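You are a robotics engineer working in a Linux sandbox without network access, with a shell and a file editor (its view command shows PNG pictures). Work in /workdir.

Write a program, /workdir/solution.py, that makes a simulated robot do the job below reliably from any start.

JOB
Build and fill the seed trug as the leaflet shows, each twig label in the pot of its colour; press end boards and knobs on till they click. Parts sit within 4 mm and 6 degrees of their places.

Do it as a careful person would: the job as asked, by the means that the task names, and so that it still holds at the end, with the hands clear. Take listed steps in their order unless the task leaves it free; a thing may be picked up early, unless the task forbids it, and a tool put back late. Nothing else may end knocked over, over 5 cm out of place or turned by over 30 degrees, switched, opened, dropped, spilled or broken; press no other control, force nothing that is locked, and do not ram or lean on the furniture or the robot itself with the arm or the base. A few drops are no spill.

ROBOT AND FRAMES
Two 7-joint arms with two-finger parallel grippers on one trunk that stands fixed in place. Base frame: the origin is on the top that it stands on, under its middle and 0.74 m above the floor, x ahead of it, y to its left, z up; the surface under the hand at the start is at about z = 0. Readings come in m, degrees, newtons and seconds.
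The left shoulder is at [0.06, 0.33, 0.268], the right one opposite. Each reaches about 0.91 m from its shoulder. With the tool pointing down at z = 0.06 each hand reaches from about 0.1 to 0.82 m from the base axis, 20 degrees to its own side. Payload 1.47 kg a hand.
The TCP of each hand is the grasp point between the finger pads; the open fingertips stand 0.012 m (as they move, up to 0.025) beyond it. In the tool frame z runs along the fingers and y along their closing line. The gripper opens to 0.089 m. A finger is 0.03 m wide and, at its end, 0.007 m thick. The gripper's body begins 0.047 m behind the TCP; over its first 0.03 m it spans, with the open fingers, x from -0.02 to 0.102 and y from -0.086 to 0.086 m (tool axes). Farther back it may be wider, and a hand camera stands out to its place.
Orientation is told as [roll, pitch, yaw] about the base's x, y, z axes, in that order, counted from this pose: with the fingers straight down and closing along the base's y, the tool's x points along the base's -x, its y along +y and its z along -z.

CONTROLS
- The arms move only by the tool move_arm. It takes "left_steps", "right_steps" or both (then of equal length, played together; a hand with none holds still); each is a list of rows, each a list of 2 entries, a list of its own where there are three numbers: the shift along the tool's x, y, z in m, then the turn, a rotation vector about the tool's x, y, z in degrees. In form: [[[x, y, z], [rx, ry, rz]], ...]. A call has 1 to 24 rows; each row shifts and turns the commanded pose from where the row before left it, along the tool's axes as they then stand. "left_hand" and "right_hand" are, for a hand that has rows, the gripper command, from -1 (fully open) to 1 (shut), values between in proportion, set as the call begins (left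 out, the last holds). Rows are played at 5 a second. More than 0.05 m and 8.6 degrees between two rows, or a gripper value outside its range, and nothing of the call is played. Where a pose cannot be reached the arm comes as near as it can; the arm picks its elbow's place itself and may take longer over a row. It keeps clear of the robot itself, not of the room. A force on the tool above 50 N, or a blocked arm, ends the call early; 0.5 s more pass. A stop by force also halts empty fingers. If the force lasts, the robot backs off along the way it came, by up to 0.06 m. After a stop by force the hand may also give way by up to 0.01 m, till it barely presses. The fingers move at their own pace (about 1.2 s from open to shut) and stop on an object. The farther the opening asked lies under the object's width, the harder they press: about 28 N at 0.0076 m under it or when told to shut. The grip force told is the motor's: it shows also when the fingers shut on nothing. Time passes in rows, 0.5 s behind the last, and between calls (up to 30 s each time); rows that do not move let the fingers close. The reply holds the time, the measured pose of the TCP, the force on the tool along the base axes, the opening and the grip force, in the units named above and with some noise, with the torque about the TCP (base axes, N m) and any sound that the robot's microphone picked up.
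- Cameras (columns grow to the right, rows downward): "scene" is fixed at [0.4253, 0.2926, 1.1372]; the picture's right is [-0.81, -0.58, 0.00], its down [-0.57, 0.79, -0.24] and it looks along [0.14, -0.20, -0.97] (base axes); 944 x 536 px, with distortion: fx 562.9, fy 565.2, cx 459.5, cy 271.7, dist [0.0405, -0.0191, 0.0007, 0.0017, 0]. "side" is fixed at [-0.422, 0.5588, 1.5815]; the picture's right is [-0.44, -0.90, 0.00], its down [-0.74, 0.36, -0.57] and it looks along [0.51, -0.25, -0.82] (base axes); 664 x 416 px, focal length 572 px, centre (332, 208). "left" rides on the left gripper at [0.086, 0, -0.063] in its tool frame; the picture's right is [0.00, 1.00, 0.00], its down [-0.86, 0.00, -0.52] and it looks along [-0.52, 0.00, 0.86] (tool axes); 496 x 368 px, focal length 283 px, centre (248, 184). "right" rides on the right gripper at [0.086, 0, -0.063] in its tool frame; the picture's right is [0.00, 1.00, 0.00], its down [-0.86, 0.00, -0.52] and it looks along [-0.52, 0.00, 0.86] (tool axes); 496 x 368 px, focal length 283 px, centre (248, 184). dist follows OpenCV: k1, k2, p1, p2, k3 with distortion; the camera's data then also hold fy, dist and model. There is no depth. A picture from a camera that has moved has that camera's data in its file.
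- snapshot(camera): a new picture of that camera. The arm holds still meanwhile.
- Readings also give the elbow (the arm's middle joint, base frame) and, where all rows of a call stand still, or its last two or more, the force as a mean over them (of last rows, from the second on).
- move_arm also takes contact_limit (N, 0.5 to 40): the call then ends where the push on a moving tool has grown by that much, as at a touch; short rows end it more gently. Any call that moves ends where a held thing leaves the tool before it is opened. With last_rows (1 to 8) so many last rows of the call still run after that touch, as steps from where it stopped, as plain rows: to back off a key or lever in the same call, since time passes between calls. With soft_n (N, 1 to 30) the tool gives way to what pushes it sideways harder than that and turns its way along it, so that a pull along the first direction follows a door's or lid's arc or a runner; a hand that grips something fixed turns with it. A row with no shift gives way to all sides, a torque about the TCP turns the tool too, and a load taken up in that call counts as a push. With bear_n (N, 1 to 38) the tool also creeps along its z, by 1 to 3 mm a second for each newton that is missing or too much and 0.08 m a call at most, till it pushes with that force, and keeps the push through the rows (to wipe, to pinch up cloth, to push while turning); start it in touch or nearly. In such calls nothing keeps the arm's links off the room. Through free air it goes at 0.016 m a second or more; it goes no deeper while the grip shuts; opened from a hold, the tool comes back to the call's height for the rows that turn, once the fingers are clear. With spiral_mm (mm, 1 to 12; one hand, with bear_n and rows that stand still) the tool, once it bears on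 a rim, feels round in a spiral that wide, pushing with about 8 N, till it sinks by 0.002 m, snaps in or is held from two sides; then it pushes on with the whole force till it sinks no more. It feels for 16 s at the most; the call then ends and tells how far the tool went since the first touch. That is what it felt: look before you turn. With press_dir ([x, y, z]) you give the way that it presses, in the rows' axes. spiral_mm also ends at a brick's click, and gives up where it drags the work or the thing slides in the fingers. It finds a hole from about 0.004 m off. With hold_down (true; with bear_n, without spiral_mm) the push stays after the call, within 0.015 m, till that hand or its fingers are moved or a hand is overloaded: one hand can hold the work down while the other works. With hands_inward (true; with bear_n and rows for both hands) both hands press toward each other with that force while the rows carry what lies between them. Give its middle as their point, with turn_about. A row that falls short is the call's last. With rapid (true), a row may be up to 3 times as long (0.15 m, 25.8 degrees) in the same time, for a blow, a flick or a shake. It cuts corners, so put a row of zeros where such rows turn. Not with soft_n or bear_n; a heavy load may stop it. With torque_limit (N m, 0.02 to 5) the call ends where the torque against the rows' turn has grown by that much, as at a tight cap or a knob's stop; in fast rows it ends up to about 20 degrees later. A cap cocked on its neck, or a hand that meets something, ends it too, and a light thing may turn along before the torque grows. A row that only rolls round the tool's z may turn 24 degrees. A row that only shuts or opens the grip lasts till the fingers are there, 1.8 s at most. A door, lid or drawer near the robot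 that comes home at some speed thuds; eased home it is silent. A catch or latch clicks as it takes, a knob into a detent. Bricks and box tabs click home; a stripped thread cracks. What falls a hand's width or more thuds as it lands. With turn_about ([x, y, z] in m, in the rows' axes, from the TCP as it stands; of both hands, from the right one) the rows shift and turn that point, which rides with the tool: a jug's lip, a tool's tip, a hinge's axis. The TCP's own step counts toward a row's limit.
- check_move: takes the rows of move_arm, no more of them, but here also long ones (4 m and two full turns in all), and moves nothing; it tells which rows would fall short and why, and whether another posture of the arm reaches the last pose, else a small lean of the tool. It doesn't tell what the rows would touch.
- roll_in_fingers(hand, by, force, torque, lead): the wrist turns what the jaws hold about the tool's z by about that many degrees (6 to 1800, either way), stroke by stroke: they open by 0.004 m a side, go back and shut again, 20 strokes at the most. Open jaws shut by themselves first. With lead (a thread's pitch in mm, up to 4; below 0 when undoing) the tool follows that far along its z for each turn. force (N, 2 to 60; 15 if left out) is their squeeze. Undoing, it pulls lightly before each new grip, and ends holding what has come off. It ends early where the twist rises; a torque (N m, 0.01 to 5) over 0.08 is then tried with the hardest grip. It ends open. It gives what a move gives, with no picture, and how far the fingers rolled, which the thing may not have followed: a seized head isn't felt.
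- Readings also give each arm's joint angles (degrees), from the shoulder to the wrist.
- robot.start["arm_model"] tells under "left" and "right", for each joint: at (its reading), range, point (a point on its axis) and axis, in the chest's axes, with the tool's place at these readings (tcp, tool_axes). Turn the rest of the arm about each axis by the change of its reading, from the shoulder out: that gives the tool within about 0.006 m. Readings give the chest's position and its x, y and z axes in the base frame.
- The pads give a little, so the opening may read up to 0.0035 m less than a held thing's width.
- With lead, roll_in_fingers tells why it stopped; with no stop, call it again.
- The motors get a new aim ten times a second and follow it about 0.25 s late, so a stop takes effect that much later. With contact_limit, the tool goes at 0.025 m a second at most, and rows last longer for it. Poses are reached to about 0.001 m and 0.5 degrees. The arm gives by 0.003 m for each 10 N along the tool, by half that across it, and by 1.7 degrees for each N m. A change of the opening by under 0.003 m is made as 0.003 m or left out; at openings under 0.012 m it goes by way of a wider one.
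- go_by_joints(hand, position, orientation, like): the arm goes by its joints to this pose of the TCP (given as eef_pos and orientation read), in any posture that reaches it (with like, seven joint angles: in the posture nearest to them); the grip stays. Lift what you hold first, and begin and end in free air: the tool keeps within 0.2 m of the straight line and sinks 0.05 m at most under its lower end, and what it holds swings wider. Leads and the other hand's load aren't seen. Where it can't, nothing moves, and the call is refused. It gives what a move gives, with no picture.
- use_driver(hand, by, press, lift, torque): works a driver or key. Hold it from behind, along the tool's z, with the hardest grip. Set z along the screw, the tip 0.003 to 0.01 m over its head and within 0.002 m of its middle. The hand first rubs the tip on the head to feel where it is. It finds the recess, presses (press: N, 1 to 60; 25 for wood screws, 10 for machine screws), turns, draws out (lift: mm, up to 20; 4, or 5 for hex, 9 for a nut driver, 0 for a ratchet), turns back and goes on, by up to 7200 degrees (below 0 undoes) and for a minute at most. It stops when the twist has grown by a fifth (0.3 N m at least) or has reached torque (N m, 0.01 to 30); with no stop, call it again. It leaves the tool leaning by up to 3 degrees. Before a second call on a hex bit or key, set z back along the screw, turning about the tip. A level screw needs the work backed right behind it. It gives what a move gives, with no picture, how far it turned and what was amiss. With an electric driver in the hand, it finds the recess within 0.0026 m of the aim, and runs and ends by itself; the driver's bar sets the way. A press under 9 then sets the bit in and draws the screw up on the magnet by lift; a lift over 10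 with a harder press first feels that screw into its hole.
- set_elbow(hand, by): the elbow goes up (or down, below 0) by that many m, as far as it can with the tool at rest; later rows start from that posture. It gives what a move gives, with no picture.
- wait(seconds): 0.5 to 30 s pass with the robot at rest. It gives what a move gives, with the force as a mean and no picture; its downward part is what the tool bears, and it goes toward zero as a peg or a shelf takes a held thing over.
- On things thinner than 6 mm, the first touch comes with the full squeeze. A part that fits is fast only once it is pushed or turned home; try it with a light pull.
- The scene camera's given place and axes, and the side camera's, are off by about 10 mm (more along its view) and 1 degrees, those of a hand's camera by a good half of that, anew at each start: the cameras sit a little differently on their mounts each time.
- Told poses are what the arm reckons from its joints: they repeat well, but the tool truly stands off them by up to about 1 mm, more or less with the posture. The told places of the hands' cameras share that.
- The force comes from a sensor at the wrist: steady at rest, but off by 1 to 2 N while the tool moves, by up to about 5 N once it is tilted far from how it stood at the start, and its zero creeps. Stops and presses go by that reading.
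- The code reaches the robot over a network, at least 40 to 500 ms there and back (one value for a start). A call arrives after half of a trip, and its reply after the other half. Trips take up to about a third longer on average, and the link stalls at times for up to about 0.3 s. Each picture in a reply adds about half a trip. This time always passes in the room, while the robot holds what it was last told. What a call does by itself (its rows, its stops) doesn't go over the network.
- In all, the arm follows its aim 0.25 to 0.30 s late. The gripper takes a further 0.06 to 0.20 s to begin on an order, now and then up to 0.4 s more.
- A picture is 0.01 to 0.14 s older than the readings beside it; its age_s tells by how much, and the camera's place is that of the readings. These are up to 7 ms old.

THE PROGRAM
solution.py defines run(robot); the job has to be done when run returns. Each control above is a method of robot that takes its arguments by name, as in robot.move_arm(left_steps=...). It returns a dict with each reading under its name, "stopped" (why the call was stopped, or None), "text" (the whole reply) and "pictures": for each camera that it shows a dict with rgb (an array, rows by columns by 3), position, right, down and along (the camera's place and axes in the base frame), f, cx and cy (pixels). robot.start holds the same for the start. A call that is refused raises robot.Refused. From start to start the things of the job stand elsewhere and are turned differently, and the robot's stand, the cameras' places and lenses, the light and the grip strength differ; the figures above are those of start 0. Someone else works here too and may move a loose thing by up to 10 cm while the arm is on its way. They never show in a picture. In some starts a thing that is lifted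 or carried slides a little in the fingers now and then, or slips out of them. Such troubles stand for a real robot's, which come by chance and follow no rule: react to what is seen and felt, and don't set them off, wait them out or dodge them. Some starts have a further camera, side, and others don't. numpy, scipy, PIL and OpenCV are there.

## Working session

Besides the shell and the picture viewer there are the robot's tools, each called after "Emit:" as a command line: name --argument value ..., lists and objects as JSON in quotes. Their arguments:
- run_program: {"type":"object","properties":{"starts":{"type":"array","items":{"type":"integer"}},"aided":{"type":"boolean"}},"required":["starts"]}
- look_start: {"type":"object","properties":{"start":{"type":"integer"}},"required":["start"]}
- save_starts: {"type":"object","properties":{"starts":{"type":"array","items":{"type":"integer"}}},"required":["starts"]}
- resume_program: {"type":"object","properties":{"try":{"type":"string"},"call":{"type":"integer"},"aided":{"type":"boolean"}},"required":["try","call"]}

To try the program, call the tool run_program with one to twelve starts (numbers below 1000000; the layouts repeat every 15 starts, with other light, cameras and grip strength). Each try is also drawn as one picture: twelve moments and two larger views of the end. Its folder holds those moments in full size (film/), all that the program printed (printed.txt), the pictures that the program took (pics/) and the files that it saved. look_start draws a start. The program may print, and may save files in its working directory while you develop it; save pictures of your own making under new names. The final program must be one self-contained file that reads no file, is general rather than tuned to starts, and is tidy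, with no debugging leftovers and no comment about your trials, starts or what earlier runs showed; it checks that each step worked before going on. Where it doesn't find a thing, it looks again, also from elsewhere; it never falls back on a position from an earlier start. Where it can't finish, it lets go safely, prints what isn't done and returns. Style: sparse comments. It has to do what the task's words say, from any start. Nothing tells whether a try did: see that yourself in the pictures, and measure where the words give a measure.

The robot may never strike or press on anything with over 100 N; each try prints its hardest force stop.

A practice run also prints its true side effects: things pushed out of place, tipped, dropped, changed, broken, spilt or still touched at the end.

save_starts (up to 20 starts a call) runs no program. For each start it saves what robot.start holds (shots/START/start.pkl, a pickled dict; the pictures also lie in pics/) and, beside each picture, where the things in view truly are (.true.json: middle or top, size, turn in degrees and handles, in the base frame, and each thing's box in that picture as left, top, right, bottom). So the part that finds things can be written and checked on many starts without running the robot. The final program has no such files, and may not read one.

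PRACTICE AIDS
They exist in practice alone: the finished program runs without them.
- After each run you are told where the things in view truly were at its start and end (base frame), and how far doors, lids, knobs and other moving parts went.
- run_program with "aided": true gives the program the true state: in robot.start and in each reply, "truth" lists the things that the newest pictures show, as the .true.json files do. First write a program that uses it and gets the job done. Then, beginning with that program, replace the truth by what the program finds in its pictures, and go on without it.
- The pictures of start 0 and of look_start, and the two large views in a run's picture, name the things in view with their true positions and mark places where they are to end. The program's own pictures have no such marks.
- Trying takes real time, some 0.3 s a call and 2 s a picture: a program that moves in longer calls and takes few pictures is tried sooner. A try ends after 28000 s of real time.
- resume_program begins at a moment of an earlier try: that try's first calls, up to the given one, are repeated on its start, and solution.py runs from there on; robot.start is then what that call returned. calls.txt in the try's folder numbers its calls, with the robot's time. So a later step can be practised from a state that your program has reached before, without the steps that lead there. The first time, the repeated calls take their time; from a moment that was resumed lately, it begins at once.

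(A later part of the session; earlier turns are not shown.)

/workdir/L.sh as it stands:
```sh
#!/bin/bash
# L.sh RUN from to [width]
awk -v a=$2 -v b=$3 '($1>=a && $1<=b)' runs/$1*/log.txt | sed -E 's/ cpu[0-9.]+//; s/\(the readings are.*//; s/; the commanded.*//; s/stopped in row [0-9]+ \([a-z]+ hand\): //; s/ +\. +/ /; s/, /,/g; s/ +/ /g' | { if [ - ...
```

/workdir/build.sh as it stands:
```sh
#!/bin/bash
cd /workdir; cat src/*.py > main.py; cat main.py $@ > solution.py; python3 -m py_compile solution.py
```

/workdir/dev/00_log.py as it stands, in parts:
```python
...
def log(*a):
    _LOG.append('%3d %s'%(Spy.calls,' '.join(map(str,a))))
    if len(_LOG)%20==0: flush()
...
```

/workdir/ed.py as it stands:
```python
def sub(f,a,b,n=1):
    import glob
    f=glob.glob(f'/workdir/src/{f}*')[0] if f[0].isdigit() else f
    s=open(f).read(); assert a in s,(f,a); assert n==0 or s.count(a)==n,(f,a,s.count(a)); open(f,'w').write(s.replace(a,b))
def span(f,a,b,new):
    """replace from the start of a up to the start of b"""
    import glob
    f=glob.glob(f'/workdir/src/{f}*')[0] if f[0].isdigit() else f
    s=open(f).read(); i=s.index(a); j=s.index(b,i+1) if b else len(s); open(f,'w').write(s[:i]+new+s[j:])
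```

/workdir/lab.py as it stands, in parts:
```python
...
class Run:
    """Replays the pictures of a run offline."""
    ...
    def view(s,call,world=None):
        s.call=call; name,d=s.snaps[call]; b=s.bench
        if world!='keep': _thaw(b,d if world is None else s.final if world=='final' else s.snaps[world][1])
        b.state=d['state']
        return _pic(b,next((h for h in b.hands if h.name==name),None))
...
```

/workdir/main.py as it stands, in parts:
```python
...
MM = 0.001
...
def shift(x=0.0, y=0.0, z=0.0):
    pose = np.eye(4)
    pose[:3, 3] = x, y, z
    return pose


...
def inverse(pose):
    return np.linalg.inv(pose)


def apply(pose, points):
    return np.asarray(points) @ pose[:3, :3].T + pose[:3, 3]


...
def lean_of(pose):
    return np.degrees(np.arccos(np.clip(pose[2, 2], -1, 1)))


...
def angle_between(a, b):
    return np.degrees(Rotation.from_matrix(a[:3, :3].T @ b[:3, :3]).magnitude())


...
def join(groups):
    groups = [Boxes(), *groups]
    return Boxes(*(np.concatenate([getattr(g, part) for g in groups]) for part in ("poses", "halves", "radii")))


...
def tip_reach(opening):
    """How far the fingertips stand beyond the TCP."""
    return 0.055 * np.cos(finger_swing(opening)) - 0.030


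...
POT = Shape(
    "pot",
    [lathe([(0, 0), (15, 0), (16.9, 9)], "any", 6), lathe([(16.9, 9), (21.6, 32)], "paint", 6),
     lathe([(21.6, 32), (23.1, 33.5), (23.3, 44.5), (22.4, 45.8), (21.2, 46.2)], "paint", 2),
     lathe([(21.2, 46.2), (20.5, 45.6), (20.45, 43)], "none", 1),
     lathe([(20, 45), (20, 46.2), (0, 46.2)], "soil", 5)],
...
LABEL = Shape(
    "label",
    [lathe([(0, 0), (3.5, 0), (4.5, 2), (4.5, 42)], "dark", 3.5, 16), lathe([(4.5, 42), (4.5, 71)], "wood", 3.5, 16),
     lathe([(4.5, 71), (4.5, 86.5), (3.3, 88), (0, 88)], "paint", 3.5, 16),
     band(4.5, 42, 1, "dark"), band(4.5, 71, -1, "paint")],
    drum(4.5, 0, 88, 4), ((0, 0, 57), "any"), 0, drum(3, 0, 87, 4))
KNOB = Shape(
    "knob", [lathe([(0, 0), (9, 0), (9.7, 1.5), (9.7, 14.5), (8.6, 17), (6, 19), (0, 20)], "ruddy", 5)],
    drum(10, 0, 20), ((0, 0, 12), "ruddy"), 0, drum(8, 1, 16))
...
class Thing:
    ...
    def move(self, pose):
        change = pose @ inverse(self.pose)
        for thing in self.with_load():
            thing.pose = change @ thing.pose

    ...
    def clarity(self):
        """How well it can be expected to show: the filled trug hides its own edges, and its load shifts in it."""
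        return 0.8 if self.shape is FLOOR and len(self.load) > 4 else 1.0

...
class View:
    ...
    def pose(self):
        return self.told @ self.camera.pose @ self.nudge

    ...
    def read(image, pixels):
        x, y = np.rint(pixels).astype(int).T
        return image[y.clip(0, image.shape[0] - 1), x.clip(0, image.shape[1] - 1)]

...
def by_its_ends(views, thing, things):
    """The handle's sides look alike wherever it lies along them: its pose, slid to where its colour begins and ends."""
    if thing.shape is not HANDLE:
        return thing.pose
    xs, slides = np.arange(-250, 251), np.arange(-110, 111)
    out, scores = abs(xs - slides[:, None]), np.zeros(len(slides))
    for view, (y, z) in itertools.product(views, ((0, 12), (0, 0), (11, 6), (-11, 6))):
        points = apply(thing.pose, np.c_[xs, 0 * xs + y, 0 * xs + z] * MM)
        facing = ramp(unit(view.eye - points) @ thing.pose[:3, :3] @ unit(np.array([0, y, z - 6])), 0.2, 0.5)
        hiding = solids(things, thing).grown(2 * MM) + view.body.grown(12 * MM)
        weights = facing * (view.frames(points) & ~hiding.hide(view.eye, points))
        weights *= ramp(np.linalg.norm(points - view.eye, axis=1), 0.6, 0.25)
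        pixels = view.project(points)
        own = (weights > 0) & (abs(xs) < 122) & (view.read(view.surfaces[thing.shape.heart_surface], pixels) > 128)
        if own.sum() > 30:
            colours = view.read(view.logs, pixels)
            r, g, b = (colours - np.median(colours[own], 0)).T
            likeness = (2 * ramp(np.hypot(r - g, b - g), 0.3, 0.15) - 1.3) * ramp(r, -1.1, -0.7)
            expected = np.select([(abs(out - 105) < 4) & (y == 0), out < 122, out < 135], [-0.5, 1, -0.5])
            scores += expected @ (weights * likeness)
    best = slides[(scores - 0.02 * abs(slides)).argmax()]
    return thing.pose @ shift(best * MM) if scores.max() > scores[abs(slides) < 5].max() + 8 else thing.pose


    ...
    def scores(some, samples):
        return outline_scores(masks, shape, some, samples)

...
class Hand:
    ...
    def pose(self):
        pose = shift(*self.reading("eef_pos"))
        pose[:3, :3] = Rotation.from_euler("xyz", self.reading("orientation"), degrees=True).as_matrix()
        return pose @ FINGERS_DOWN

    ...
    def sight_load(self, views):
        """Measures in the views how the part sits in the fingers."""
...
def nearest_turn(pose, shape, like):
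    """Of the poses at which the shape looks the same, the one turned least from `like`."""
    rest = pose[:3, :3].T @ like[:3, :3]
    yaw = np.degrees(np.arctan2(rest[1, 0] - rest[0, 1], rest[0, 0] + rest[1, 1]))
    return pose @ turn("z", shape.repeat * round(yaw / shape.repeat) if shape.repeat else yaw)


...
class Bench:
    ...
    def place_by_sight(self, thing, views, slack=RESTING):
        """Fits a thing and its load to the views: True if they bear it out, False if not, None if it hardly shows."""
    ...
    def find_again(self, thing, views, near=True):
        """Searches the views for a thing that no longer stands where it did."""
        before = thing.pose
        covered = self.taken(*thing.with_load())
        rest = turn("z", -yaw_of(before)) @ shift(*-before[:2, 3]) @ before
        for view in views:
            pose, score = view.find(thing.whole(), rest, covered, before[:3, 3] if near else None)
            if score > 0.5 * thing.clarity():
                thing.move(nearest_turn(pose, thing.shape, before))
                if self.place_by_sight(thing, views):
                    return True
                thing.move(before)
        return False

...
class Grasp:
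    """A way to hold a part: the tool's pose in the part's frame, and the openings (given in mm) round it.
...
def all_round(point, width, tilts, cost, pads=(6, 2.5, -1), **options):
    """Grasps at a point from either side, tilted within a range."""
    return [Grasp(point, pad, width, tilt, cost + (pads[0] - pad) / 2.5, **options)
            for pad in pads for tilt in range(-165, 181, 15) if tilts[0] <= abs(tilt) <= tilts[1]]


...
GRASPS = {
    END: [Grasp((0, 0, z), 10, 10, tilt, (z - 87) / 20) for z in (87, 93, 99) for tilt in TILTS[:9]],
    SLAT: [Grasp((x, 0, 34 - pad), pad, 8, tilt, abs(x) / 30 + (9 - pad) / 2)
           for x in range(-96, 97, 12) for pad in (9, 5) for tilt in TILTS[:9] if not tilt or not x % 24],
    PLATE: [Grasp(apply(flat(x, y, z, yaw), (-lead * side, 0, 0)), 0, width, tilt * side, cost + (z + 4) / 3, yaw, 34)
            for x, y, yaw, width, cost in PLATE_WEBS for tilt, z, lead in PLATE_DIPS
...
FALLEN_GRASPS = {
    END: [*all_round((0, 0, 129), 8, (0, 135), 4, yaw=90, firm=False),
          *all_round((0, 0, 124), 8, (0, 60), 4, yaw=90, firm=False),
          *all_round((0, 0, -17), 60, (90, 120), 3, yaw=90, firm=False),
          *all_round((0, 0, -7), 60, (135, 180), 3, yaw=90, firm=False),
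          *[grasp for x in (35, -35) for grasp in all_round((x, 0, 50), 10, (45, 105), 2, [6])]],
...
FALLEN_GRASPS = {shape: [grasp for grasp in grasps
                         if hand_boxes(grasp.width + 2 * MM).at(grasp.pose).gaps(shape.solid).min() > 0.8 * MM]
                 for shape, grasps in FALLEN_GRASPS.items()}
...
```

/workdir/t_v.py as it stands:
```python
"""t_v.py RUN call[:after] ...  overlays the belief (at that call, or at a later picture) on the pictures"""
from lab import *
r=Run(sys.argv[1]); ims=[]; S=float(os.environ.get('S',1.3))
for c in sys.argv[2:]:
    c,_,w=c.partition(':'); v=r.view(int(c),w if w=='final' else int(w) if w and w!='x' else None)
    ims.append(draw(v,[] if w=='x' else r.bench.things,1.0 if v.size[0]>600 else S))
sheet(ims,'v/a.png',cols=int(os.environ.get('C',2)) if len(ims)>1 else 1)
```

View /workdir/v/a.png

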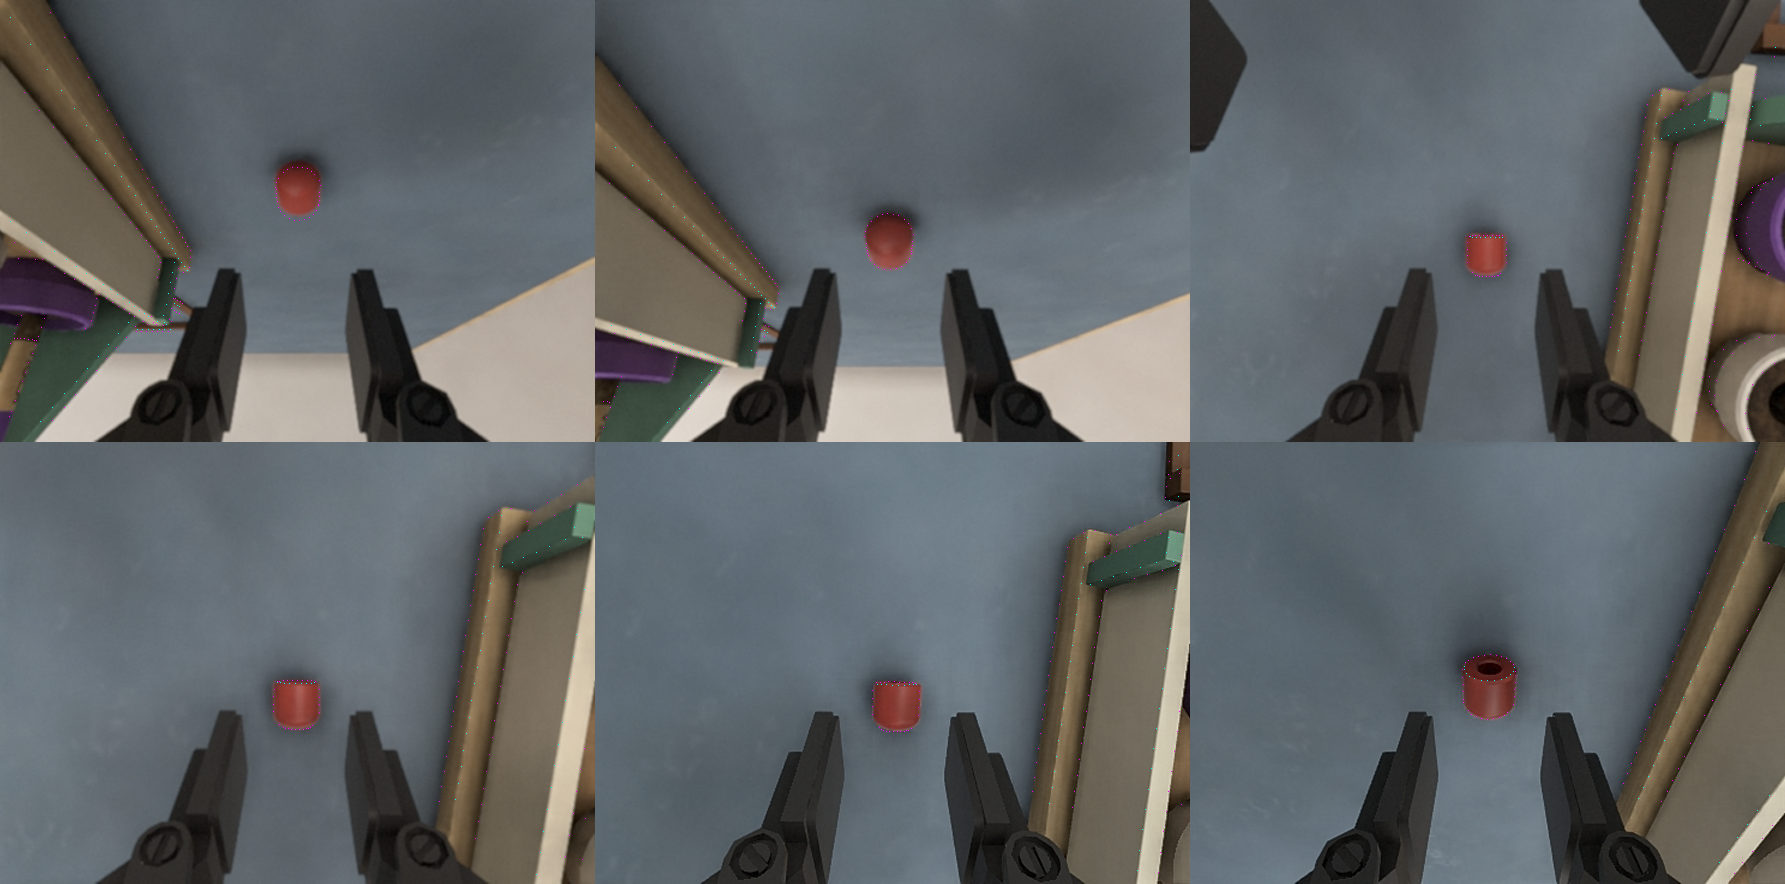

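```bash
cd /workdir && python3 - <<'E'
from ed import sub,span
sub('70','''    KNOB: [grasp for z, tilts in ((18, (60, 120)), (12, (60, 120)), (6, (135, 165)))
           for grasp in all_round((0, 0, z), 19.5, tilts, (18 - z) / 5)],
''','''    KNOB: [*[grasp for z, tilts in ((18, (75, 120)), (12, (60, 120)), (6, (135, 165)))
             for grasp in all_round((0, 0, z), 19.5, tilts, (18 - z) / 5, (6, 2.5))],
           *[Grasp((0, 0, z), pad, 19.5, side * tilt, 4)
             for tilt, z, pad in ((60, 6, -1), (120, 12, -1), (45, 2, -4), (135, 15, -4)) for side in (1, -1)]],
''')
E
./build.sh; sed -n 1,60p t_fl2.py | head -60; ls t_f*.py t_far.py; head -30 t_far.py
```

```text
import glob,json,pickle,re,sys
exec(open('main.py').read())
from PIL import Image
tiles={}
for d in sorted(glob.glob('runs/03[0-5]_start*'),reverse=True):
    n=int(d.split('start')[1])%15
    if n in tiles: continue
    try: W=pickle.load(open(d+'/world.pkl','rb'))
    except Exception: continue
    F=next(t[1] for t in W['things'] if t[0]=='floor')
    if n in (0,7,14): F=F@turn('z',180)
    best=None
    for j in sorted(glob.glob(d+'/pics/0[0-4]*.json')):
        if 'true' in j or 'side' in j or 'scene' in j: continue
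        name=j.split('_')[-1][:-5]
        P=json.load(open(j))
        T=shift(*P['position']); T[:3,:3]=np.transpose([P['right'],P['down'],P['along']]); T=T@W['cams'][name][0]
        u,v=np.meshgrid(np.linspace(-.135,.135,486),np.linspace(.094,-.094,338))
        pts=apply(F,np.stack([u,v,0*u+.014],-1))
        c=apply(inverse(T),pts); 
        if c[...,2].min()<.03: continue
        px=c[...,:2]/c[...,2:]*P['f']+[P['cx']-.5,P['cy']-.5]
        fr=((px>0)&(px<(496,368))).all(-1).mean()
        a,b=px[0,-1]-px[0,0],px[-1,0]-px[0,0]
        s=fr**10*(a[0]*b[1]-a[1]*b[0])*(-T[2,2])**2
        if best is None or s>best[0]: best=(s,j,px)
    if best is None: print('none',d); continue
    im=np.array(Image.open(best[1][:-5]+'.png').convert('RGB'))
    t=cv2.remap(im,best[2].astype(np.float32),None,cv2.INTER_CUBIC).astype(float)
    t=(170*(t/np.median(t[100:240,120:360],(0,1)))**1.6).clip(0,255).astype(np.uint8)
    cv2.putText(t,str(n),(5,30),0,1,(255,0,255),2)
    tiles[n]=t
T=[tiles[k] for k in sorted(tiles)]
T.append(np.median(T,0).astype(np.uint8))
Image.fromarray(np.vstack([np.hstack(T[i:i+4]) for i in range(0,len(T),4)])).save('v/fl.png')
t_far.py
t_far.py
t_find.py
t_fl.py
t_fl2.py
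"""where can a fallen part be taken: t_far.py layout shape restindex"""
from t_sim import *
n=int(sys.argv[1]); shape={'p':POT,'l':LABEL,'k':KNOB}[sys.argv[2]]; rest=RESTS[shape][int(sys.argv[3])]
r=Fake(); j=Job(r); b=j.bench; lab._thaw(b,pickle.load(open(f'worlds/{n}.pkl','rb'))); r.setup(b); b.survey=lambda:None; j.prepare()
k0=next(k for k,s in enumerate(j.steps) if s.shape is shape)
for s in j.steps[:k0+(2 if shape is not KNOB else 0)]:
    t=j.parts_for(s)[0]; t.rest_on(s.carrier); t.move(s.pose); s.thing=t
t=j.parts_for(next(s for s in j.steps if not s.thing))[0]; t.rest_on(None)
ob=b.clutter(t); out=[]; tot=bad=0; t0=time.time()
for x in np.arange(.96,.05,-.06):
    row=''
    for y in np.arange(.36,-.37,-.08):
        c=k=0
        for yaw in (10,55,100,145,190,235,280,325)[int(round(x*50+y*12.5))%2::2]:
            p=flat(x,y,0,yaw)@shift(-apply(rest,shape.heart)[0])@rest
            if gaps_at(shape.boxes,p,ob,.05)[0]<0: continue
            t.move(p); k+=1; c+=not j.access(t,None,.002).open_to(b.hands)
        row+=' '+('#' if not k else str(c) if c else '.'); tot+=k; bad+=c
    out.append('%.2f'%x+row)
sys.stdout.write('\n'.join(out)+f'\n{sys.argv[1:]} bad {bad}/{tot} {time.time()-t0:.0f}s\n')
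```

```bash
cd /workdir && cat > t_cover.py <<'E'
exec(open('main.py').read())
import collections
for shape,zs in ((KNOB,(1.5,14.5)),(LABEL,(2,86)),(POT,(33.5,44.5))):
    o=collections.Counter()
    for g in FALLEN_GRASPS[shape]+GRASPS[shape]:
        z=np.arange(*zs,.5); p=apply(inverse(g.pose),np.c_[0*z,0*z,z]*MM)*1e3; tip=tip_reach(g.width)*1e3
        c=((p[:,2]<tip)&(p[:,2]>tip-35)&(abs(p[:,0])<15)).sum()*.5
        if c<4: o[(round(180-lean_of(g.pose)),c)]+=1
    print(shape.name,len(FALLEN_GRASPS[shape]),dict(o))
E
python3 t_cover.py; export OMP_NUM_THREADS=1; (python3 t_far.py 9 k 1 > v/f1.txt &) ; python3 t_far.py 0 k 1 > v/f2.txt; sleep 5; paste v/f1.txt v/f2.txt
```

```text
knob 56 {}
label 96 {}
pot 38 {(90, np.float64(0.0)): 2}
0.96 4 4 4 4 4 4 4 4 4 4	0.96 4 4 4 4 4 4 4 4 4 4
0.90 2 2 2 2 4 4 4 4 4 4	0.90 2 2 2 2 4 4 4 4 4 4
0.84 . . 1 2 2 4 2 2 4 4	0.84 . . 1 2 3 4 2 2 4 4
0.78 . . . . . . . . . 2	0.78 . . . . . . . . . 2
0.72 . . . . . . . 2 4 4	0.72 . . . . . . . 2 4 4
0.66 . . . . . . . # 4 #	0.66 . . . . 2 2 . 1 4 #
0.60 . . . . # # . # 4 #	0.60 . . . 4 # # 2 # 4 #
0.54 . . . 2 # # # # 4 #	0.54 . . . 2 # # # 2 4 #
0.48 . . . 1 # # # # 4 #	0.48 . . . 3 # # # # 4 #
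0.42 . . . 2 # # # # 4 #	0.42 . . . 2 # # . 1 4 #
0.36 . . . 1 # # . # 4 #	0.36 . . . . 2 2 . # 4 #
0.30 . . . . # . . 2 4 #	0.30 . . . . # . . 1 4 #
0.24 . . . . # # 2 . 3 4	0.24 . . . . # # # . 1 4
0.18 2 . . . # # 4 . 2 4	0.18 2 . . . # # # . 2 4
0.12 # # . . # 4 2 . # #	0.12 # # . . # 4 3 2 # #
0.06 # # . . 4 4 . . # #	0.06 # # . . # 4 . . # #
['9', 'k', '1'] bad 176/477 117s	['0', 'k', '1'] bad 186/482 118s
```

```bash
cd /workdir && ./L.sh 050_start159 498 556 200 | grep -v "go_b\|PIC" | cut -c1-190 | head -48; n=$(grep "plan_for handle" runs/050_start160/log.txt | head -1 | awk '{print $1}'); echo; ./L.sh 050_start160 $n $((n+60)) 200 | grep -v "go_b\|PIC" | cut -c1-190 | head -44
```

```text
498 find_again handle True (831.9 -247.0 0.0 y169.7 l0.0)
498 plan_for handle right tilt 10 cost 2.7 (831.9 -247.0 0.0 y169.7 l0.0) 
500 plan_for handle right tilt 10 cost 2.6 (825.2 -245.9 0.1 y169.6 l0.0) 
503 move r 20 conta=4 t956 [771.8,-236.1,46.6] F [0.8,-1.0,-0.9] w42.0 
505 move r 11 conta=3 t960 [774.9,-236.3,29.8] F [1.0,-1.0,-0.9] w42.0 
506 move r 1 right=1 t961 [774.9,-236.3,29.8] F [1.0,-1.0,-0.9] w22.1 
507 move r 13 t964 [775.7,-237.1,123.5] F [1.0,-1.0,-1.6] w22.1 
508 HELD handle slide [0.5 0.0 2.4 | -0.0 0.3 0.1] sup [[1.0,30.0]]
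512 HELD handle slide [3.6 0.4 1.1 | 0.0 -0.0 0.0] sup [[0.89,71.0],[1.0,28.0]] carrier [-0.2 -0.1 0.0 | -0.0 -0.0 0.0] [[0.8,722.0],[0.79,384.0]]
513 move r 10 conta=6 t972 [434.2,14.7,184.2] F [0.9,-1.1,-1.3] w22.1 
515 HELD handle slide [3.5 0.3 1.2 | 0.0 -0.0 0.1] sup [[0.89,70.0],[0.97,29.0]] carrier [-0.1 -0.2 -0.0 | 0.0 -0.0 0.0] [[0.79,722.0],[0.8,371.0]]
516 move r 19 conta=5 t976 [434.4,15.1,179.0] F [0.9,-1.1,-0.5] w22.1 TOUCH
517 move r 8 bear_=9 soft_=1.5 t978 [434.6,15.3,178.9] F [-0.3,-2.0,9.0] w22.1 
518 move r 17 conta=5 t980 [434.1,14.8,178.9] F [0.8,-0.8,-0.2] w22.1 TOUCH
519 move r 8 bear_=9 spira=3 t997 [433.2,17.2,178.0] F [-1.8,-1.0,7.2] w22.1 the right tool went since the first touch: [-0.0004,0.0035,-0.001]
520 move r 16 conta=5 t998 [433.4,16.1,178.1] F [0.0,-1.1,0.7] w22.1 TOUCH
521 move r 5 t1000 [433.8,15.6,186.0] F [0.8,-1.0,-1.3] w22.1 
523 HELD handle slide [3.8 0.4 0.2 | 0.0 0.0 0.0] sup [[0.86,70.0],[1.0,26.0]] carrier [0.2 0.1 -0.0 | -0.0 -0.0 0.0] [[0.82,722.0],[0.78,372.0]]
524 move r 5 conta=6 t1003 [434.0,14.8,182.7] F [0.8,-0.9,-1.1] w22.1 
525 move r 19 conta=5 t1005 [434.1,14.7,178.1] F [0.8,-1.2,-0.4] w22.1 TOUCH
526 move r 8 bear_=9 soft_=1.5 t1007 [434.4,15.1,177.9] F [-0.5,-2.3,9.1] w22.1 
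527 move r 17 conta=5 t1009 [433.8,14.4,177.9] F [0.5,-1.1,-0.2] w22.1 TOUCH
528 move r 8 bear_=9 spira=3 t1026 [432.7,17.1,176.7] F [-0.9,-1.6,6.6] w22.1 the right tool went since the first touch: [-0.0009,0.0031,-0.001]
529 move r 16 conta=5 t1028 [432.3,16.6,176.7] F [0.7,-1.4,-0.2] w22.1 TOUCH
530 move r 5 t1029 [433.2,15.7,184.3] F [1.0,-1.1,-1.4] w22.1 
532 HELD handle slide [4.8 0.4 -0.7 | 0.0 -0.2 0.0] sup [[0.88,69.0],[0.92,26.0]] carrier [0.1 -0.0 0.0 | -0.0 -0.0 -0.0] [[0.81,722.0],[0.76,370.0]]
533 move r 5 conta=6 t1032 [433.6,14.6,181.7] F [0.6,-1.1,-1.3] w22.1 
534 move r 19 conta=5 t1034 [434.0,15.0,177.0] F [0.6,-1.3,-0.3] w22.1 TOUCH
535 move r 8 bear_=9 soft_=1.5 t1037 [433.9,14.7,177.0] F [0.9,-2.4,9.1] w22.1 
536 move r 17 conta=5 t1038 [432.6,13.7,176.8] F [0.5,-1.2,0.2] w22.1 TOUCH
537 move r 8 bear_=9 spira=3 t1045 [427.4,16.2,153.3] F [0.5,-1.5,0.0] w22.1 the right tool went since the first touch: [-0.0054,0.0025,-0.0233] | it sank and bears again,or is held from two
539 HELD handle slide [4.8 0.4 -1.4 | 0.1 -0.4 -0.0] sup [[0.91,64.0],[0.92,26.0]] carrier [-0.1 -0.1 0.0 | 0.0 0.0 0.0] [[0.81,677.0],[0.8,350.0]]
539 FITS handle False [6.0 -0.8 0.2 | 0.3 -0.0 -0.3]
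540 move r 10 t1050 [427.1,16.1,182.9] F [0.7,-1.1,-1.3] w22.1 
543 move r 6 t1056 [427.2,16.4,208.4] F [0.5,-1.1,-1.4] w22.1 
548 HELD handle slide [11.7 0.2 0.4 | 0.0 -0.4 0.0] sup [[0.92,73.0],[1.0,27.0]]
549 move r 13 conta=6 t1066 [488.8,197.5,42.1] F [0.7,-1.1,-1.1] w22.1 
551 HELD handle slide [11.3 0.3 0.2 | 0.0 -0.3 0.0] sup [[0.9,71.0],[1.0,26.0]]
552 move r 5 conta=6 t1068 [489.5,198.2,41.8] F [0.7,-1.0,-1.3] w22.1 
553 move r 13 conta=5 t1071 [489.3,198.1,27.5] F [0.5,-1.1,-0.9] w22.1 TOUCH
553 insert LEFT [0.5 0.1 -0.2 | -0.1 -0.1 0.2]
554 move r 1 right=0.3 t1072 [489.2,198.1,27.2] F [0.7,-1.1,-0.9] w30.7 
555 move r 9 t1075 [489.1,197.9,77.1] F [0.5,-1.1,-1.1] w30.7 

545 FITS green label True [1.0 0.6 -0.4 | 0.1 -0.5 0.0]
545 plan_for handle right tilt 10 cost 11.1 (827.5 -244.0 0.1 y96.8 l0.0) 
546 move r 1 right=0.29 t1165 [430.1,-113.7,231.0] F [0.4,-0.6,0.2] w31.9 
549 find_again handle True (823.8 -257.8 0.1 y97.0 l0.0)
549 plan_for handle right tilt 10 cost 8.8 (823.8 -257.8 0.0 y97.0 l0.0) 
552 move r 11 conta=4 t1179 [816.3,-255.2,51.9] F [-0.6,0.2,0.7] w31.9 
554 move r 12 conta=3 t1183 [817.2,-255.1,33.2] F [-0.4,0.3,1.0] w31.9 
555 move r 8 conta=3 t1185 [817.5,-254.9,31.2] F [-0.6,0.1,1.5] w31.9 TOUCH
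556 move r 1 right=1 t1186 [817.5,-254.8,31.2] F [-0.3,0.2,0.8] w23.2 
557 move r 9 t1189 [817.8,-254.9,82.6] F [-0.4,0.1,0.2] w23.2 
558 HELD handle slide [1.3 -0.0 -6.7 | -0.0 1.3 0.1] sup [[0.43,28.0]]
563 move l 1 left_=-1 t1203 [224.2,698.4,276.5] F [-0.1,-0.6,0.0] w88.7 
568 HELD handle slide [-16.6 0.7 -0.6 | -0.1 1.8 0.3] sup [[0.34,76.0],[0.43,37.0]] carrier [1.1 1.2 0.1 | 0.0 -0.0 -0.1] [[0.75,640.0],[0.78,418.0]]
571 HELD handle slide [-21.0 -0.8 -3.3 | 0.0 -0.0 0.1] sup [[0.47,70.0],[0.43,35.0]] carrier [0.2 -0.8 0.1 | 0.0 -0.0 0.0] [[0.76,639.0],[0.76,431.0]]
572 move r 10 conta=6 t1222 [490.8,94.7,183.3] F [-0.3,-0.1,0.5] w23.2 
574 HELD handle slide [-15.6 0.9 -3.6 | -0.1 -0.1 0.2] sup [[0.42,73.0],[0.46,35.0]] carrier [-0.1 0.9 0.1 | -0.0 0.0 -0.0] [[0.76,639.0],[0.82,375.0]]
575 move r 6 conta=6 t1227 [492.1,99.3,181.7] F [-0.5,-0.1,0.5] w23.2 
577 HELD handle slide [-14.6 -0.6 -2.5 | 0.0 -0.4 0.1] sup [[0.47,73.0],[0.67,30.0]] carrier [0.0 -0.8 -0.0 | -0.0 0.0 0.0] [[0.75,640.0],[0.78,401.0]]
578 move r 5 conta=6 t1231 [489.8,100.7,183.2] F [-0.4,-0.6,0.4] w23.2 
579 move r 19 conta=5 t1233 [489.5,101.0,176.6] F [-0.3,-0.2,1.1] w22.9 TOUCH
580 move r 8 bear_=9 soft_=1.5 t1235 [489.9,100.6,164.9] F [-0.6,-0.4,3.9] w22.9 
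581 move r 10 conta=5 t1237 [489.7,101.3,160.0] F [-0.1,-0.5,1.8] w22.3 TOUCH
582 move r 8 bear_=9 spira=3 t1255 [488.8,99.8,155.7] F [-2.0,-7.8,10.0] w22.0 the right tool went since the first touch: [-0.0009,-0.0015,-0.0038]
584 find_again plate stand False (800.0 -12.1 0.3 y170.4 l0.2)
584 HELD handle slide [-14.7 -0.5 -2.1 | -0.0 -1.1 0.2] sup [[0.9,68.0],[0.96,28.0]] carrier [1.3 -0.1 0.0 | 0.0 0.0 -1.5] [[0.73,583.0],[0.76,371.0]]
584 FITS handle True [1.2 0.4 0.0 | -0.2 -0.3 -0.4]
584 insert LEFT [-1.1 0.6 -0.2 | 0.1 -0.3 0.5]
585 move r 1 right=0.3 t1259 [488.8,99.7,155.7] F [-0.6,-0.3,0.9] w30.7 
586 move r 9 t1261 [485.6,102.8,201.8] F [-0.6,-0.6,0.8] w30.7 
588 FITS handle True [1.1 0.5 -0.3 | 0.8 -0.2 -0.4]
588 plan_for knob left tilt 0 cost 1.8 (338.6 -91.4 0.1 y5.5 l0.0) 
589 move l 1 left_=0.11 t1276 [327.2,113.3,277.1] F [2.3,-1.3,2.3] w39.7 
595 move l 10 conta=4 t1291 [337.8,-91.6,51.5] F [-0.1,-0.6,0.6] w39.7 
597 move l 13 conta=3 t1295 [337.8,-92.2,29.8] F [-0.1,-0.5,0.4] w39.7 
598 move l 1 left_=1 t1297 [337.9,-92.2,29.9] F [-0.2,-0.3,0.5] w19.7 
599 move l 9 t1299 [337.9,-92.6,79.1] F [0.0,-0.3,0.5] w19.7 
600 HELD knob slide [-2.4 0.1 3.1 | -0.0 -0.0 -0.0] sup [[0.95,21.0]]
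604 move r 1 right=-1 t1308 [223.9,-698.3,277.0] F [-0.5,-0.4,0.9] w88.7 
```

```bash
cd /workdir && grep "PIC" runs/050_start159/log.txt | awk '$1>=508 && $1<=551' | tr '\n' ';'; C=2 S=1.7 python3 t_v.py 050_start159 514:522 515:522 547:550 508:511; sed -n '/def sight_load/,/self.grip = inverse(self.pose) @ thing.pose$/p' src/50_hand.py
```

```text
508 PIC right;511 PIC left;512 PIC right;514 PIC left;515 PIC right;522 PIC left;523 PIC right;531 PIC left;532 PIC right;538 PIC left;539 PIC right;542 PIC scene;547 PIC left;548 PIC right;550 PIC left;551 PIC right;    def sight_load(self, views):
        """Measures in the views how the part sits in the fingers."""
        thing, things = self.held, self.bench.things

        def fitted(pose):
            thing.move(pose)
            fit(views, {thing: self.grip_slack()}, things, (6, 4, 2.5, 1.5), axes={thing: self.pose})
            return thing.pose, *support(views, [thing], things)

        self.square_grip()
        tries = [fitted(thing.pose)]
        samples = max(tries[0][2], 15)
        if tries[0][1] < 0.9:
            tries += [fitted(pose) for pose in self.likely_slides(views, samples)]
        poses, shares, _ = map(np.array, zip(*tries))
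        thing.move(poses[np.argmax(samples * shares - self.oddness(poses))])
        slid = by_its_ends(views, thing, things)
        if apart(slid, thing.pose) > MM:
            fitted(slid)
        self.grip = inverse(self.pose) @ thing.pose
```

View /workdir/v/a.png

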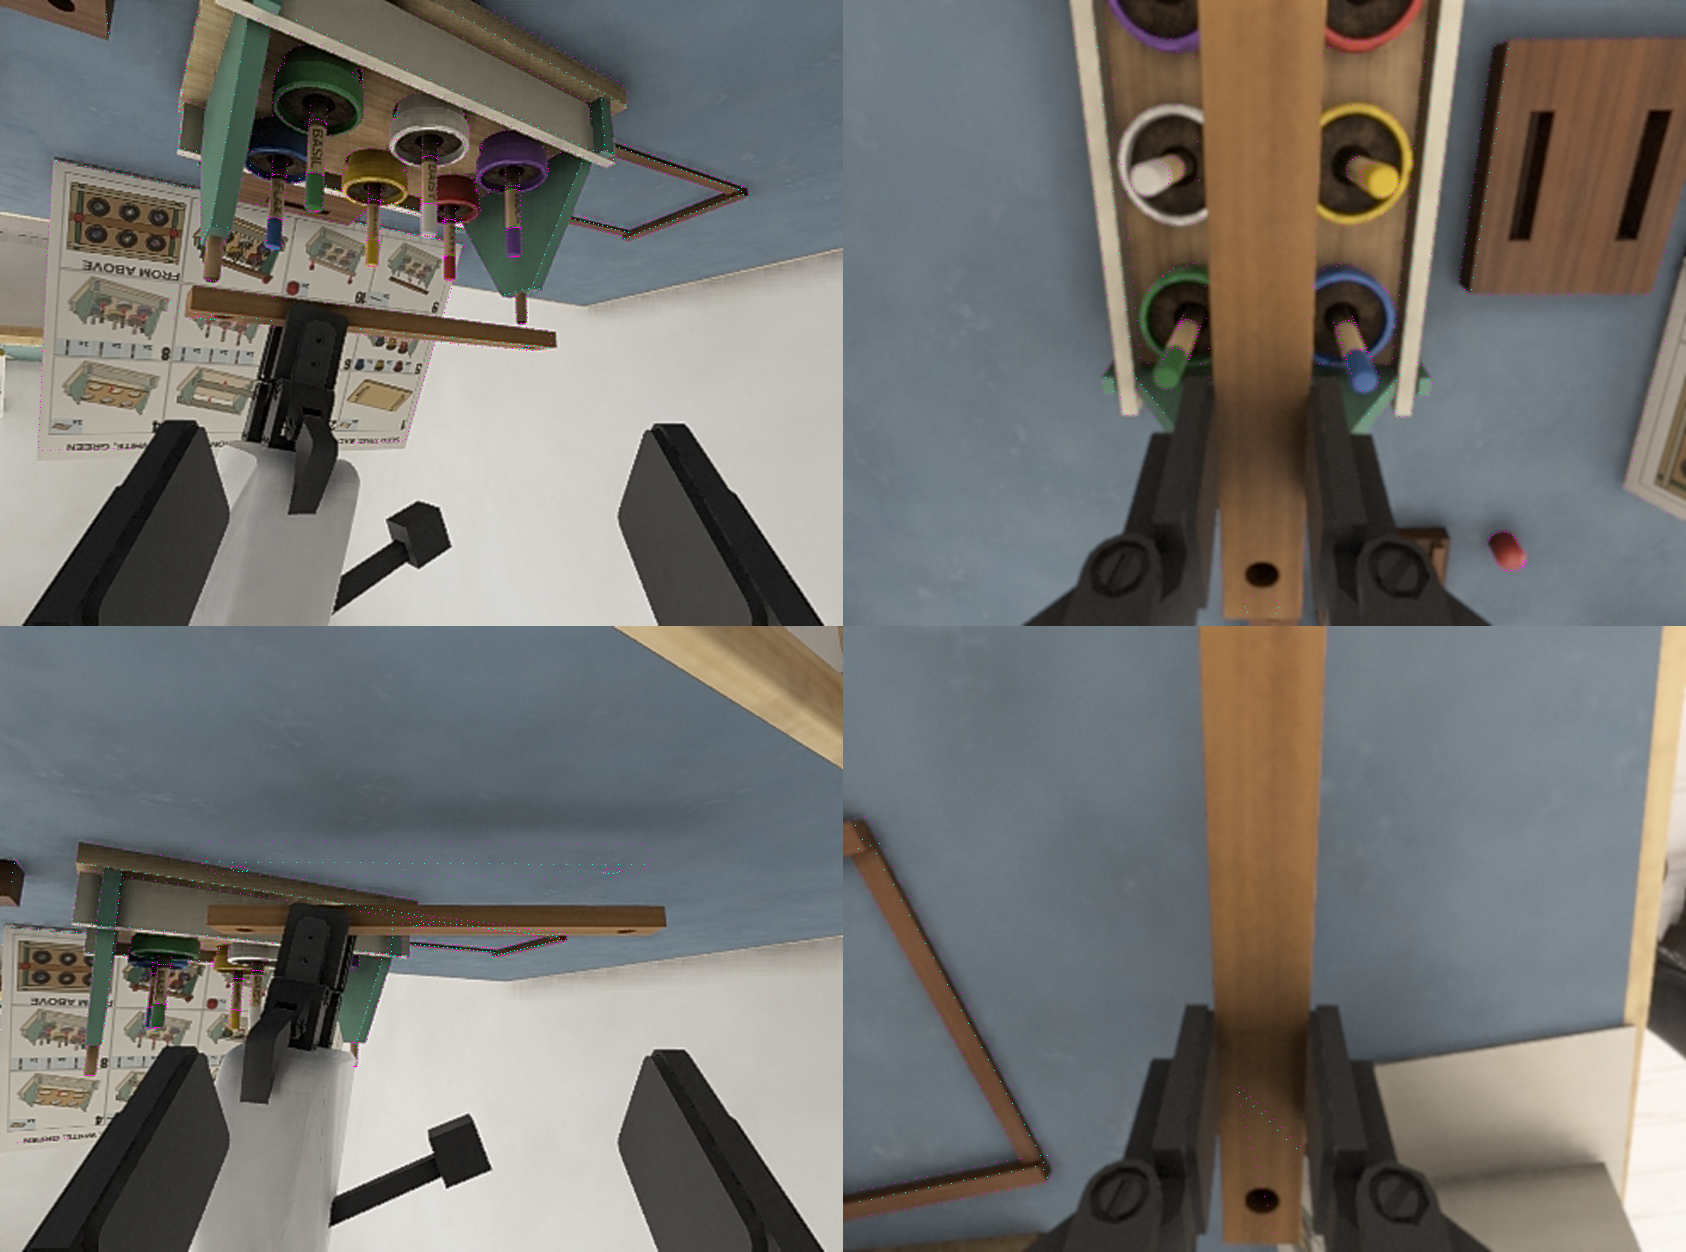

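```bash
cd /workdir && cat > t_len4.py <<'E'
"""held handle: start the estimate d mm off lengthwise, see where sight_load ends"""
from lab import *
import lab,re
from multiprocessing import Pool
def one(d):
    name=os.path.basename(d); L=open(d+'/log.txt').read().split('\n')
    cs=[int(l.split()[0]) for l in L if 'HELD handle' in l and 'carrier' in l]
    if len(cs)<2: return []
    r=Run(name); out=[]
    for c in cs[1:2]:
        if c-1 not in r.snaps: continue
        nxt=min(k for k in r.calls if k>c)
        vs=[r.view(c-1),r.view(c)]; b=r.bench; h=next(h for h in b.hands if h.held)
        g=r.snaps[nxt][1]['held'].get(h.name)
        if not g: continue
        g0=g[1]; res=[]
        for dx in (0,-4,4,-7,7,-10,10,-15,15):
            h.grip=g0@shift(dx*MM); h.held.move(h.pose@h.grip); h.sight_load(vs)
            res.append((inverse(g0)@h.grip)[0,3]*1e3)
        out.append((name,res))
    return out
if __name__=='__main__':
    D=sorted(glob.glob('runs/04[69]*')+glob.glob('runs/050*'))
    with Pool(2) as P: R=sum(P.map(one,D),[])
    bad=0
    for n,x in R:
        x=np.array(x); k=(abs(x-np.median(x))>1.5).sum(); bad+=k
        if k or abs(np.median(x))>1.2: print(n,x.round(1))
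    print(len(R),'bad',bad)
E
OMP_NUM_THREADS=1 timeout 550 python3 t_len4.py
```

```text
046_start130 [ 2.6 -6.1  2.6 -6.3  5.9 -6.2 -6.1 -6.  -6. ]
046_start140 [0.4 0.1 0.7 0.4 0.4 0.2 6.8 0.5 0.5]
049_start143 [-0.1 -1.2 -0.1 -8.4  5.  -8.7 -1.  -1.  -1. ]
049_start144 [-0.3 -0.4  0.3 -2.7  4.2 -1.5 -0.2 -0.3 -0.3]
049_start145 [-0.3 -1.   0.3 -4.5 -0.7 -9.2 -0.8 -0.8 -1.2]
049_start146 [ 0.  -0.2  0.3  0.   7.1 -0.2  0.2 -0.  -0. ]
049_start150 [-0.1 -0.3  0.1 -7.1 -0.2 -0.2 -0.2 -0.2 -0.2]
050_start152 [0.5 0.3 1.1 0.2 2.8 0.3 0.5 0.6 0.5]
050_start157 [ 0.  -0.2  0.2 -0.2  0.4 -6.6  0.1  0.1  0.1]
050_start158 [-0.5 -0.7  0.2  0.1  7.7 -0.5  0.2 -0.5  0.2]
050_start159 [-0.3 -8.2 -8.3 -8.3 -8.3 -8.3 -8.3 -8.5 -8.3]
050_start160 [-5.9 -5.8 -5.8 -5.9 -5.7 -7.2 -5.7 -5.8 -5.8]
050_start163 [-0.7 -1.  -0.3 -4.1 -0.3 -4.1 -0.3 -0.4 -0.4]
33 bad 19
```

```bash
cd /workdir && cp main.py v/main0.py && python3 - <<'E'
s=open('t_len4.py').read()
s=s.replace("def one(d):","""import inspect as _i
src=open('main.py').read(); i=src.index('def by_its_ends'); src=src[i:src.index('\\n\\n\\n',i)]
exec(src.replace('def by_its_ends','def raw').replace("    return thing.pose @ shift(best * MM) if","    return best,scores,slides\\n    return thing.pose @ shift(best * MM) if"))
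def one(d):""")
s=s.replace("for dx in (0,-4,4,-7,7,-10,10,-15,15):","for dx in (-15,15,20):")
s=s.replace("        out.append((name,res))","""        m=np.median(res); h.grip=g0@shift(m*MM); h.held.move(h.pose@h.grip); h.sight_load(vs)
        best,sc,sl=raw(vs,h.held,b.things)
        out.append((name,m,best,[round(sc.max()-sc[110+k],1) for k in (-7,-4,-2,0,2,4,7)]))""")
s=s[:s.index("    bad=0")]+"    for n,m,b,x in R: print(n,round(m,1),b,' '.join(map(str,x)))\n"
open('t_len5.py','w').write(s)
E
OMP_NUM_THREADS=1 timeout 550 python3 t_len5.py
```

```text
046_start130 -6.0 2 30.9 19.4 11.7 5.2 0.0 1.8 5.7
046_start131 0.1 0 23.8 11.7 2.9 0.0 7.1 15.7 29.2
046_start132 0.8 1 31.3 18.4 8.7 0.1 3.4 14.1 27.5
046_start133 0.6 1 14.9 7.3 3.1 2.3 0.8 8.4 20.0
046_start134 0.3 0 34.5 17.6 6.4 0.0 7.5 18.7 35.5
046_start135 -0.1 0 26.4 13.6 5.7 0.0 4.5 12.6 23.7
046_start136 0.2 1 29.6 16.3 7.0 1.0 5.1 16.2 37.9
046_start138 -0.4 0 23.6 12.2 4.4 0.0 4.0 11.6 22.7
046_start139 0.2 0 34.4 19.9 8.4 0.0 4.6 16.1 35.7
046_start140 0.5 1 29.2 15.6 5.8 0.1 2.4 11.3 24.7
049_start137 0.1 1 38.5 24.2 14.8 4.2 2.7 13.0 30.9
049_start142 0.5 0 30.3 16.1 6.8 0.0 7.9 16.0 28.2
049_start143 -1.1 -1 11.9 7.2 3.2 1.8 10.7 19.4 34.5
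049_start144 -0.3 1 20.8 13.0 7.8 2.6 0.8 4.1 11.5
049_start145 -0.8 0 12.2 3.6 0.7 0.0 5.9 12.5 22.2
049_start146 -0.0 0 26.3 12.7 4.4 0.0 3.3 10.6 26.8
049_start147 -0.4 0 30.1 15.3 5.2 0.0 5.8 16.5 32.3
049_start148 0.3 0 36.9 22.5 8.9 0.0 5.9 18.2 38.9
049_start149 -0.6 0 31.5 16.9 6.9 0.0 6.1 15.4 29.0
049_start150 -0.2 0 19.7 10.8 4.8 0.0 5.8 14.7 28.6
049_start151 0.3 1 35.2 19.9 9.8 0.7 5.4 17.9 40.4
050_start152 0.5 0 31.3 17.9 8.8 0.0 1.3 9.3 23.3
050_start153 -0.3 -1 13.0 5.9 1.2 0.1 1.3 6.0 13.0
050_start154 0.4 1 29.8 15.8 7.4 1.2 1.7 12.0 25.3
050_start155 0.1 0 29.9 15.1 4.0 0.0 2.4 12.6 27.0
050_start156 -0.1 0 19.4 8.3 2.1 0.0 6.2 15.1 28.8
050_start157 0.1 -1 29.8 14.8 4.9 0.8 9.8 19.7 34.4
050_start158 0.1 -1 15.4 8.6 2.9 0.2 3.4 12.2 23.5
050_start159 -8.3 1 20.8 11.8 5.8 0.6 0.4 2.4 9.0
050_start160 -5.8 -1 24.3 14.1 4.7 1.3 6.1 17.2 31.3
050_start161 0.1 0 25.4 13.0 4.7 0.0 5.9 14.5 27.5
050_start162 -0.5 0 28.5 14.0 4.9 0.0 7.0 16.7 30.1
050_start163 -0.3 2 21.7 8.8 4.7 2.8 0.0 10.8 30.2
```

```bash
cd /workdir && python3 - <<'E'
from ed import sub,span
sub('40','''    return thing.pose @ shift(best * MM) if scores.max() > scores[abs(slides) < 5].max() + 8 else thing.pose
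''','''    gain = scores[slides == best].max() - scores[abs(slides) < 3].max()
    return thing.pose @ shift(best * MM) if gain > min(abs(best) / 3, 8) else thing.pose
''')
sub('60','''            if score > 0.5 * thing.clarity():
                thing.move(nearest_turn(pose, thing.shape, before))
                if self.place_by_sight(thing, views):
''','''            if score > 0.5 * thing.clarity():
                thing.move(nearest_turn(pose, thing.shape, before))
                if angle_between(thing.pose, before) < 60 and self.place_by_sight(thing, views):
''')
E
grep -n "find_again" src/*.py; ./build.sh; OMP_NUM_THREADS=1 timeout 550 python3 t_len4.py; grep -h "find_again.* True" runs/04*/log.txt runs/05*/log.txt | wc -l
```

```text
src/60_bench.py:147:    def find_again(self, thing, views, near=True):
src/60_bench.py:168:                if there or (there is False and self.find_again(thing, views)):
046_start130 [-6.1 -6.1 -6.1 -6.3 -6.1 -6.2 -6.  -6.  -6. ]
049_start144 [-0.3 -0.4  0.3 -2.7  4.2 -1.5 -0.2 -0.3 -0.3]
049_start145 [-0.3 -1.   0.3 -4.5 -0.7 -0.8 -0.9 -0.9 -0.8]
050_start152 [0.5 0.3 1.1 0.2 2.8 0.3 0.5 0.6 0.5]
050_start159 [-8.3 -8.2 -8.3 -8.3 -8.3 -8.3 -8.3 -8.5 -8.3]
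050_start160 [-5.9 -5.8 -5.8 -5.9 -5.7 -7.2 -5.7 -5.8 -5.8]
33 bad 4
242
```

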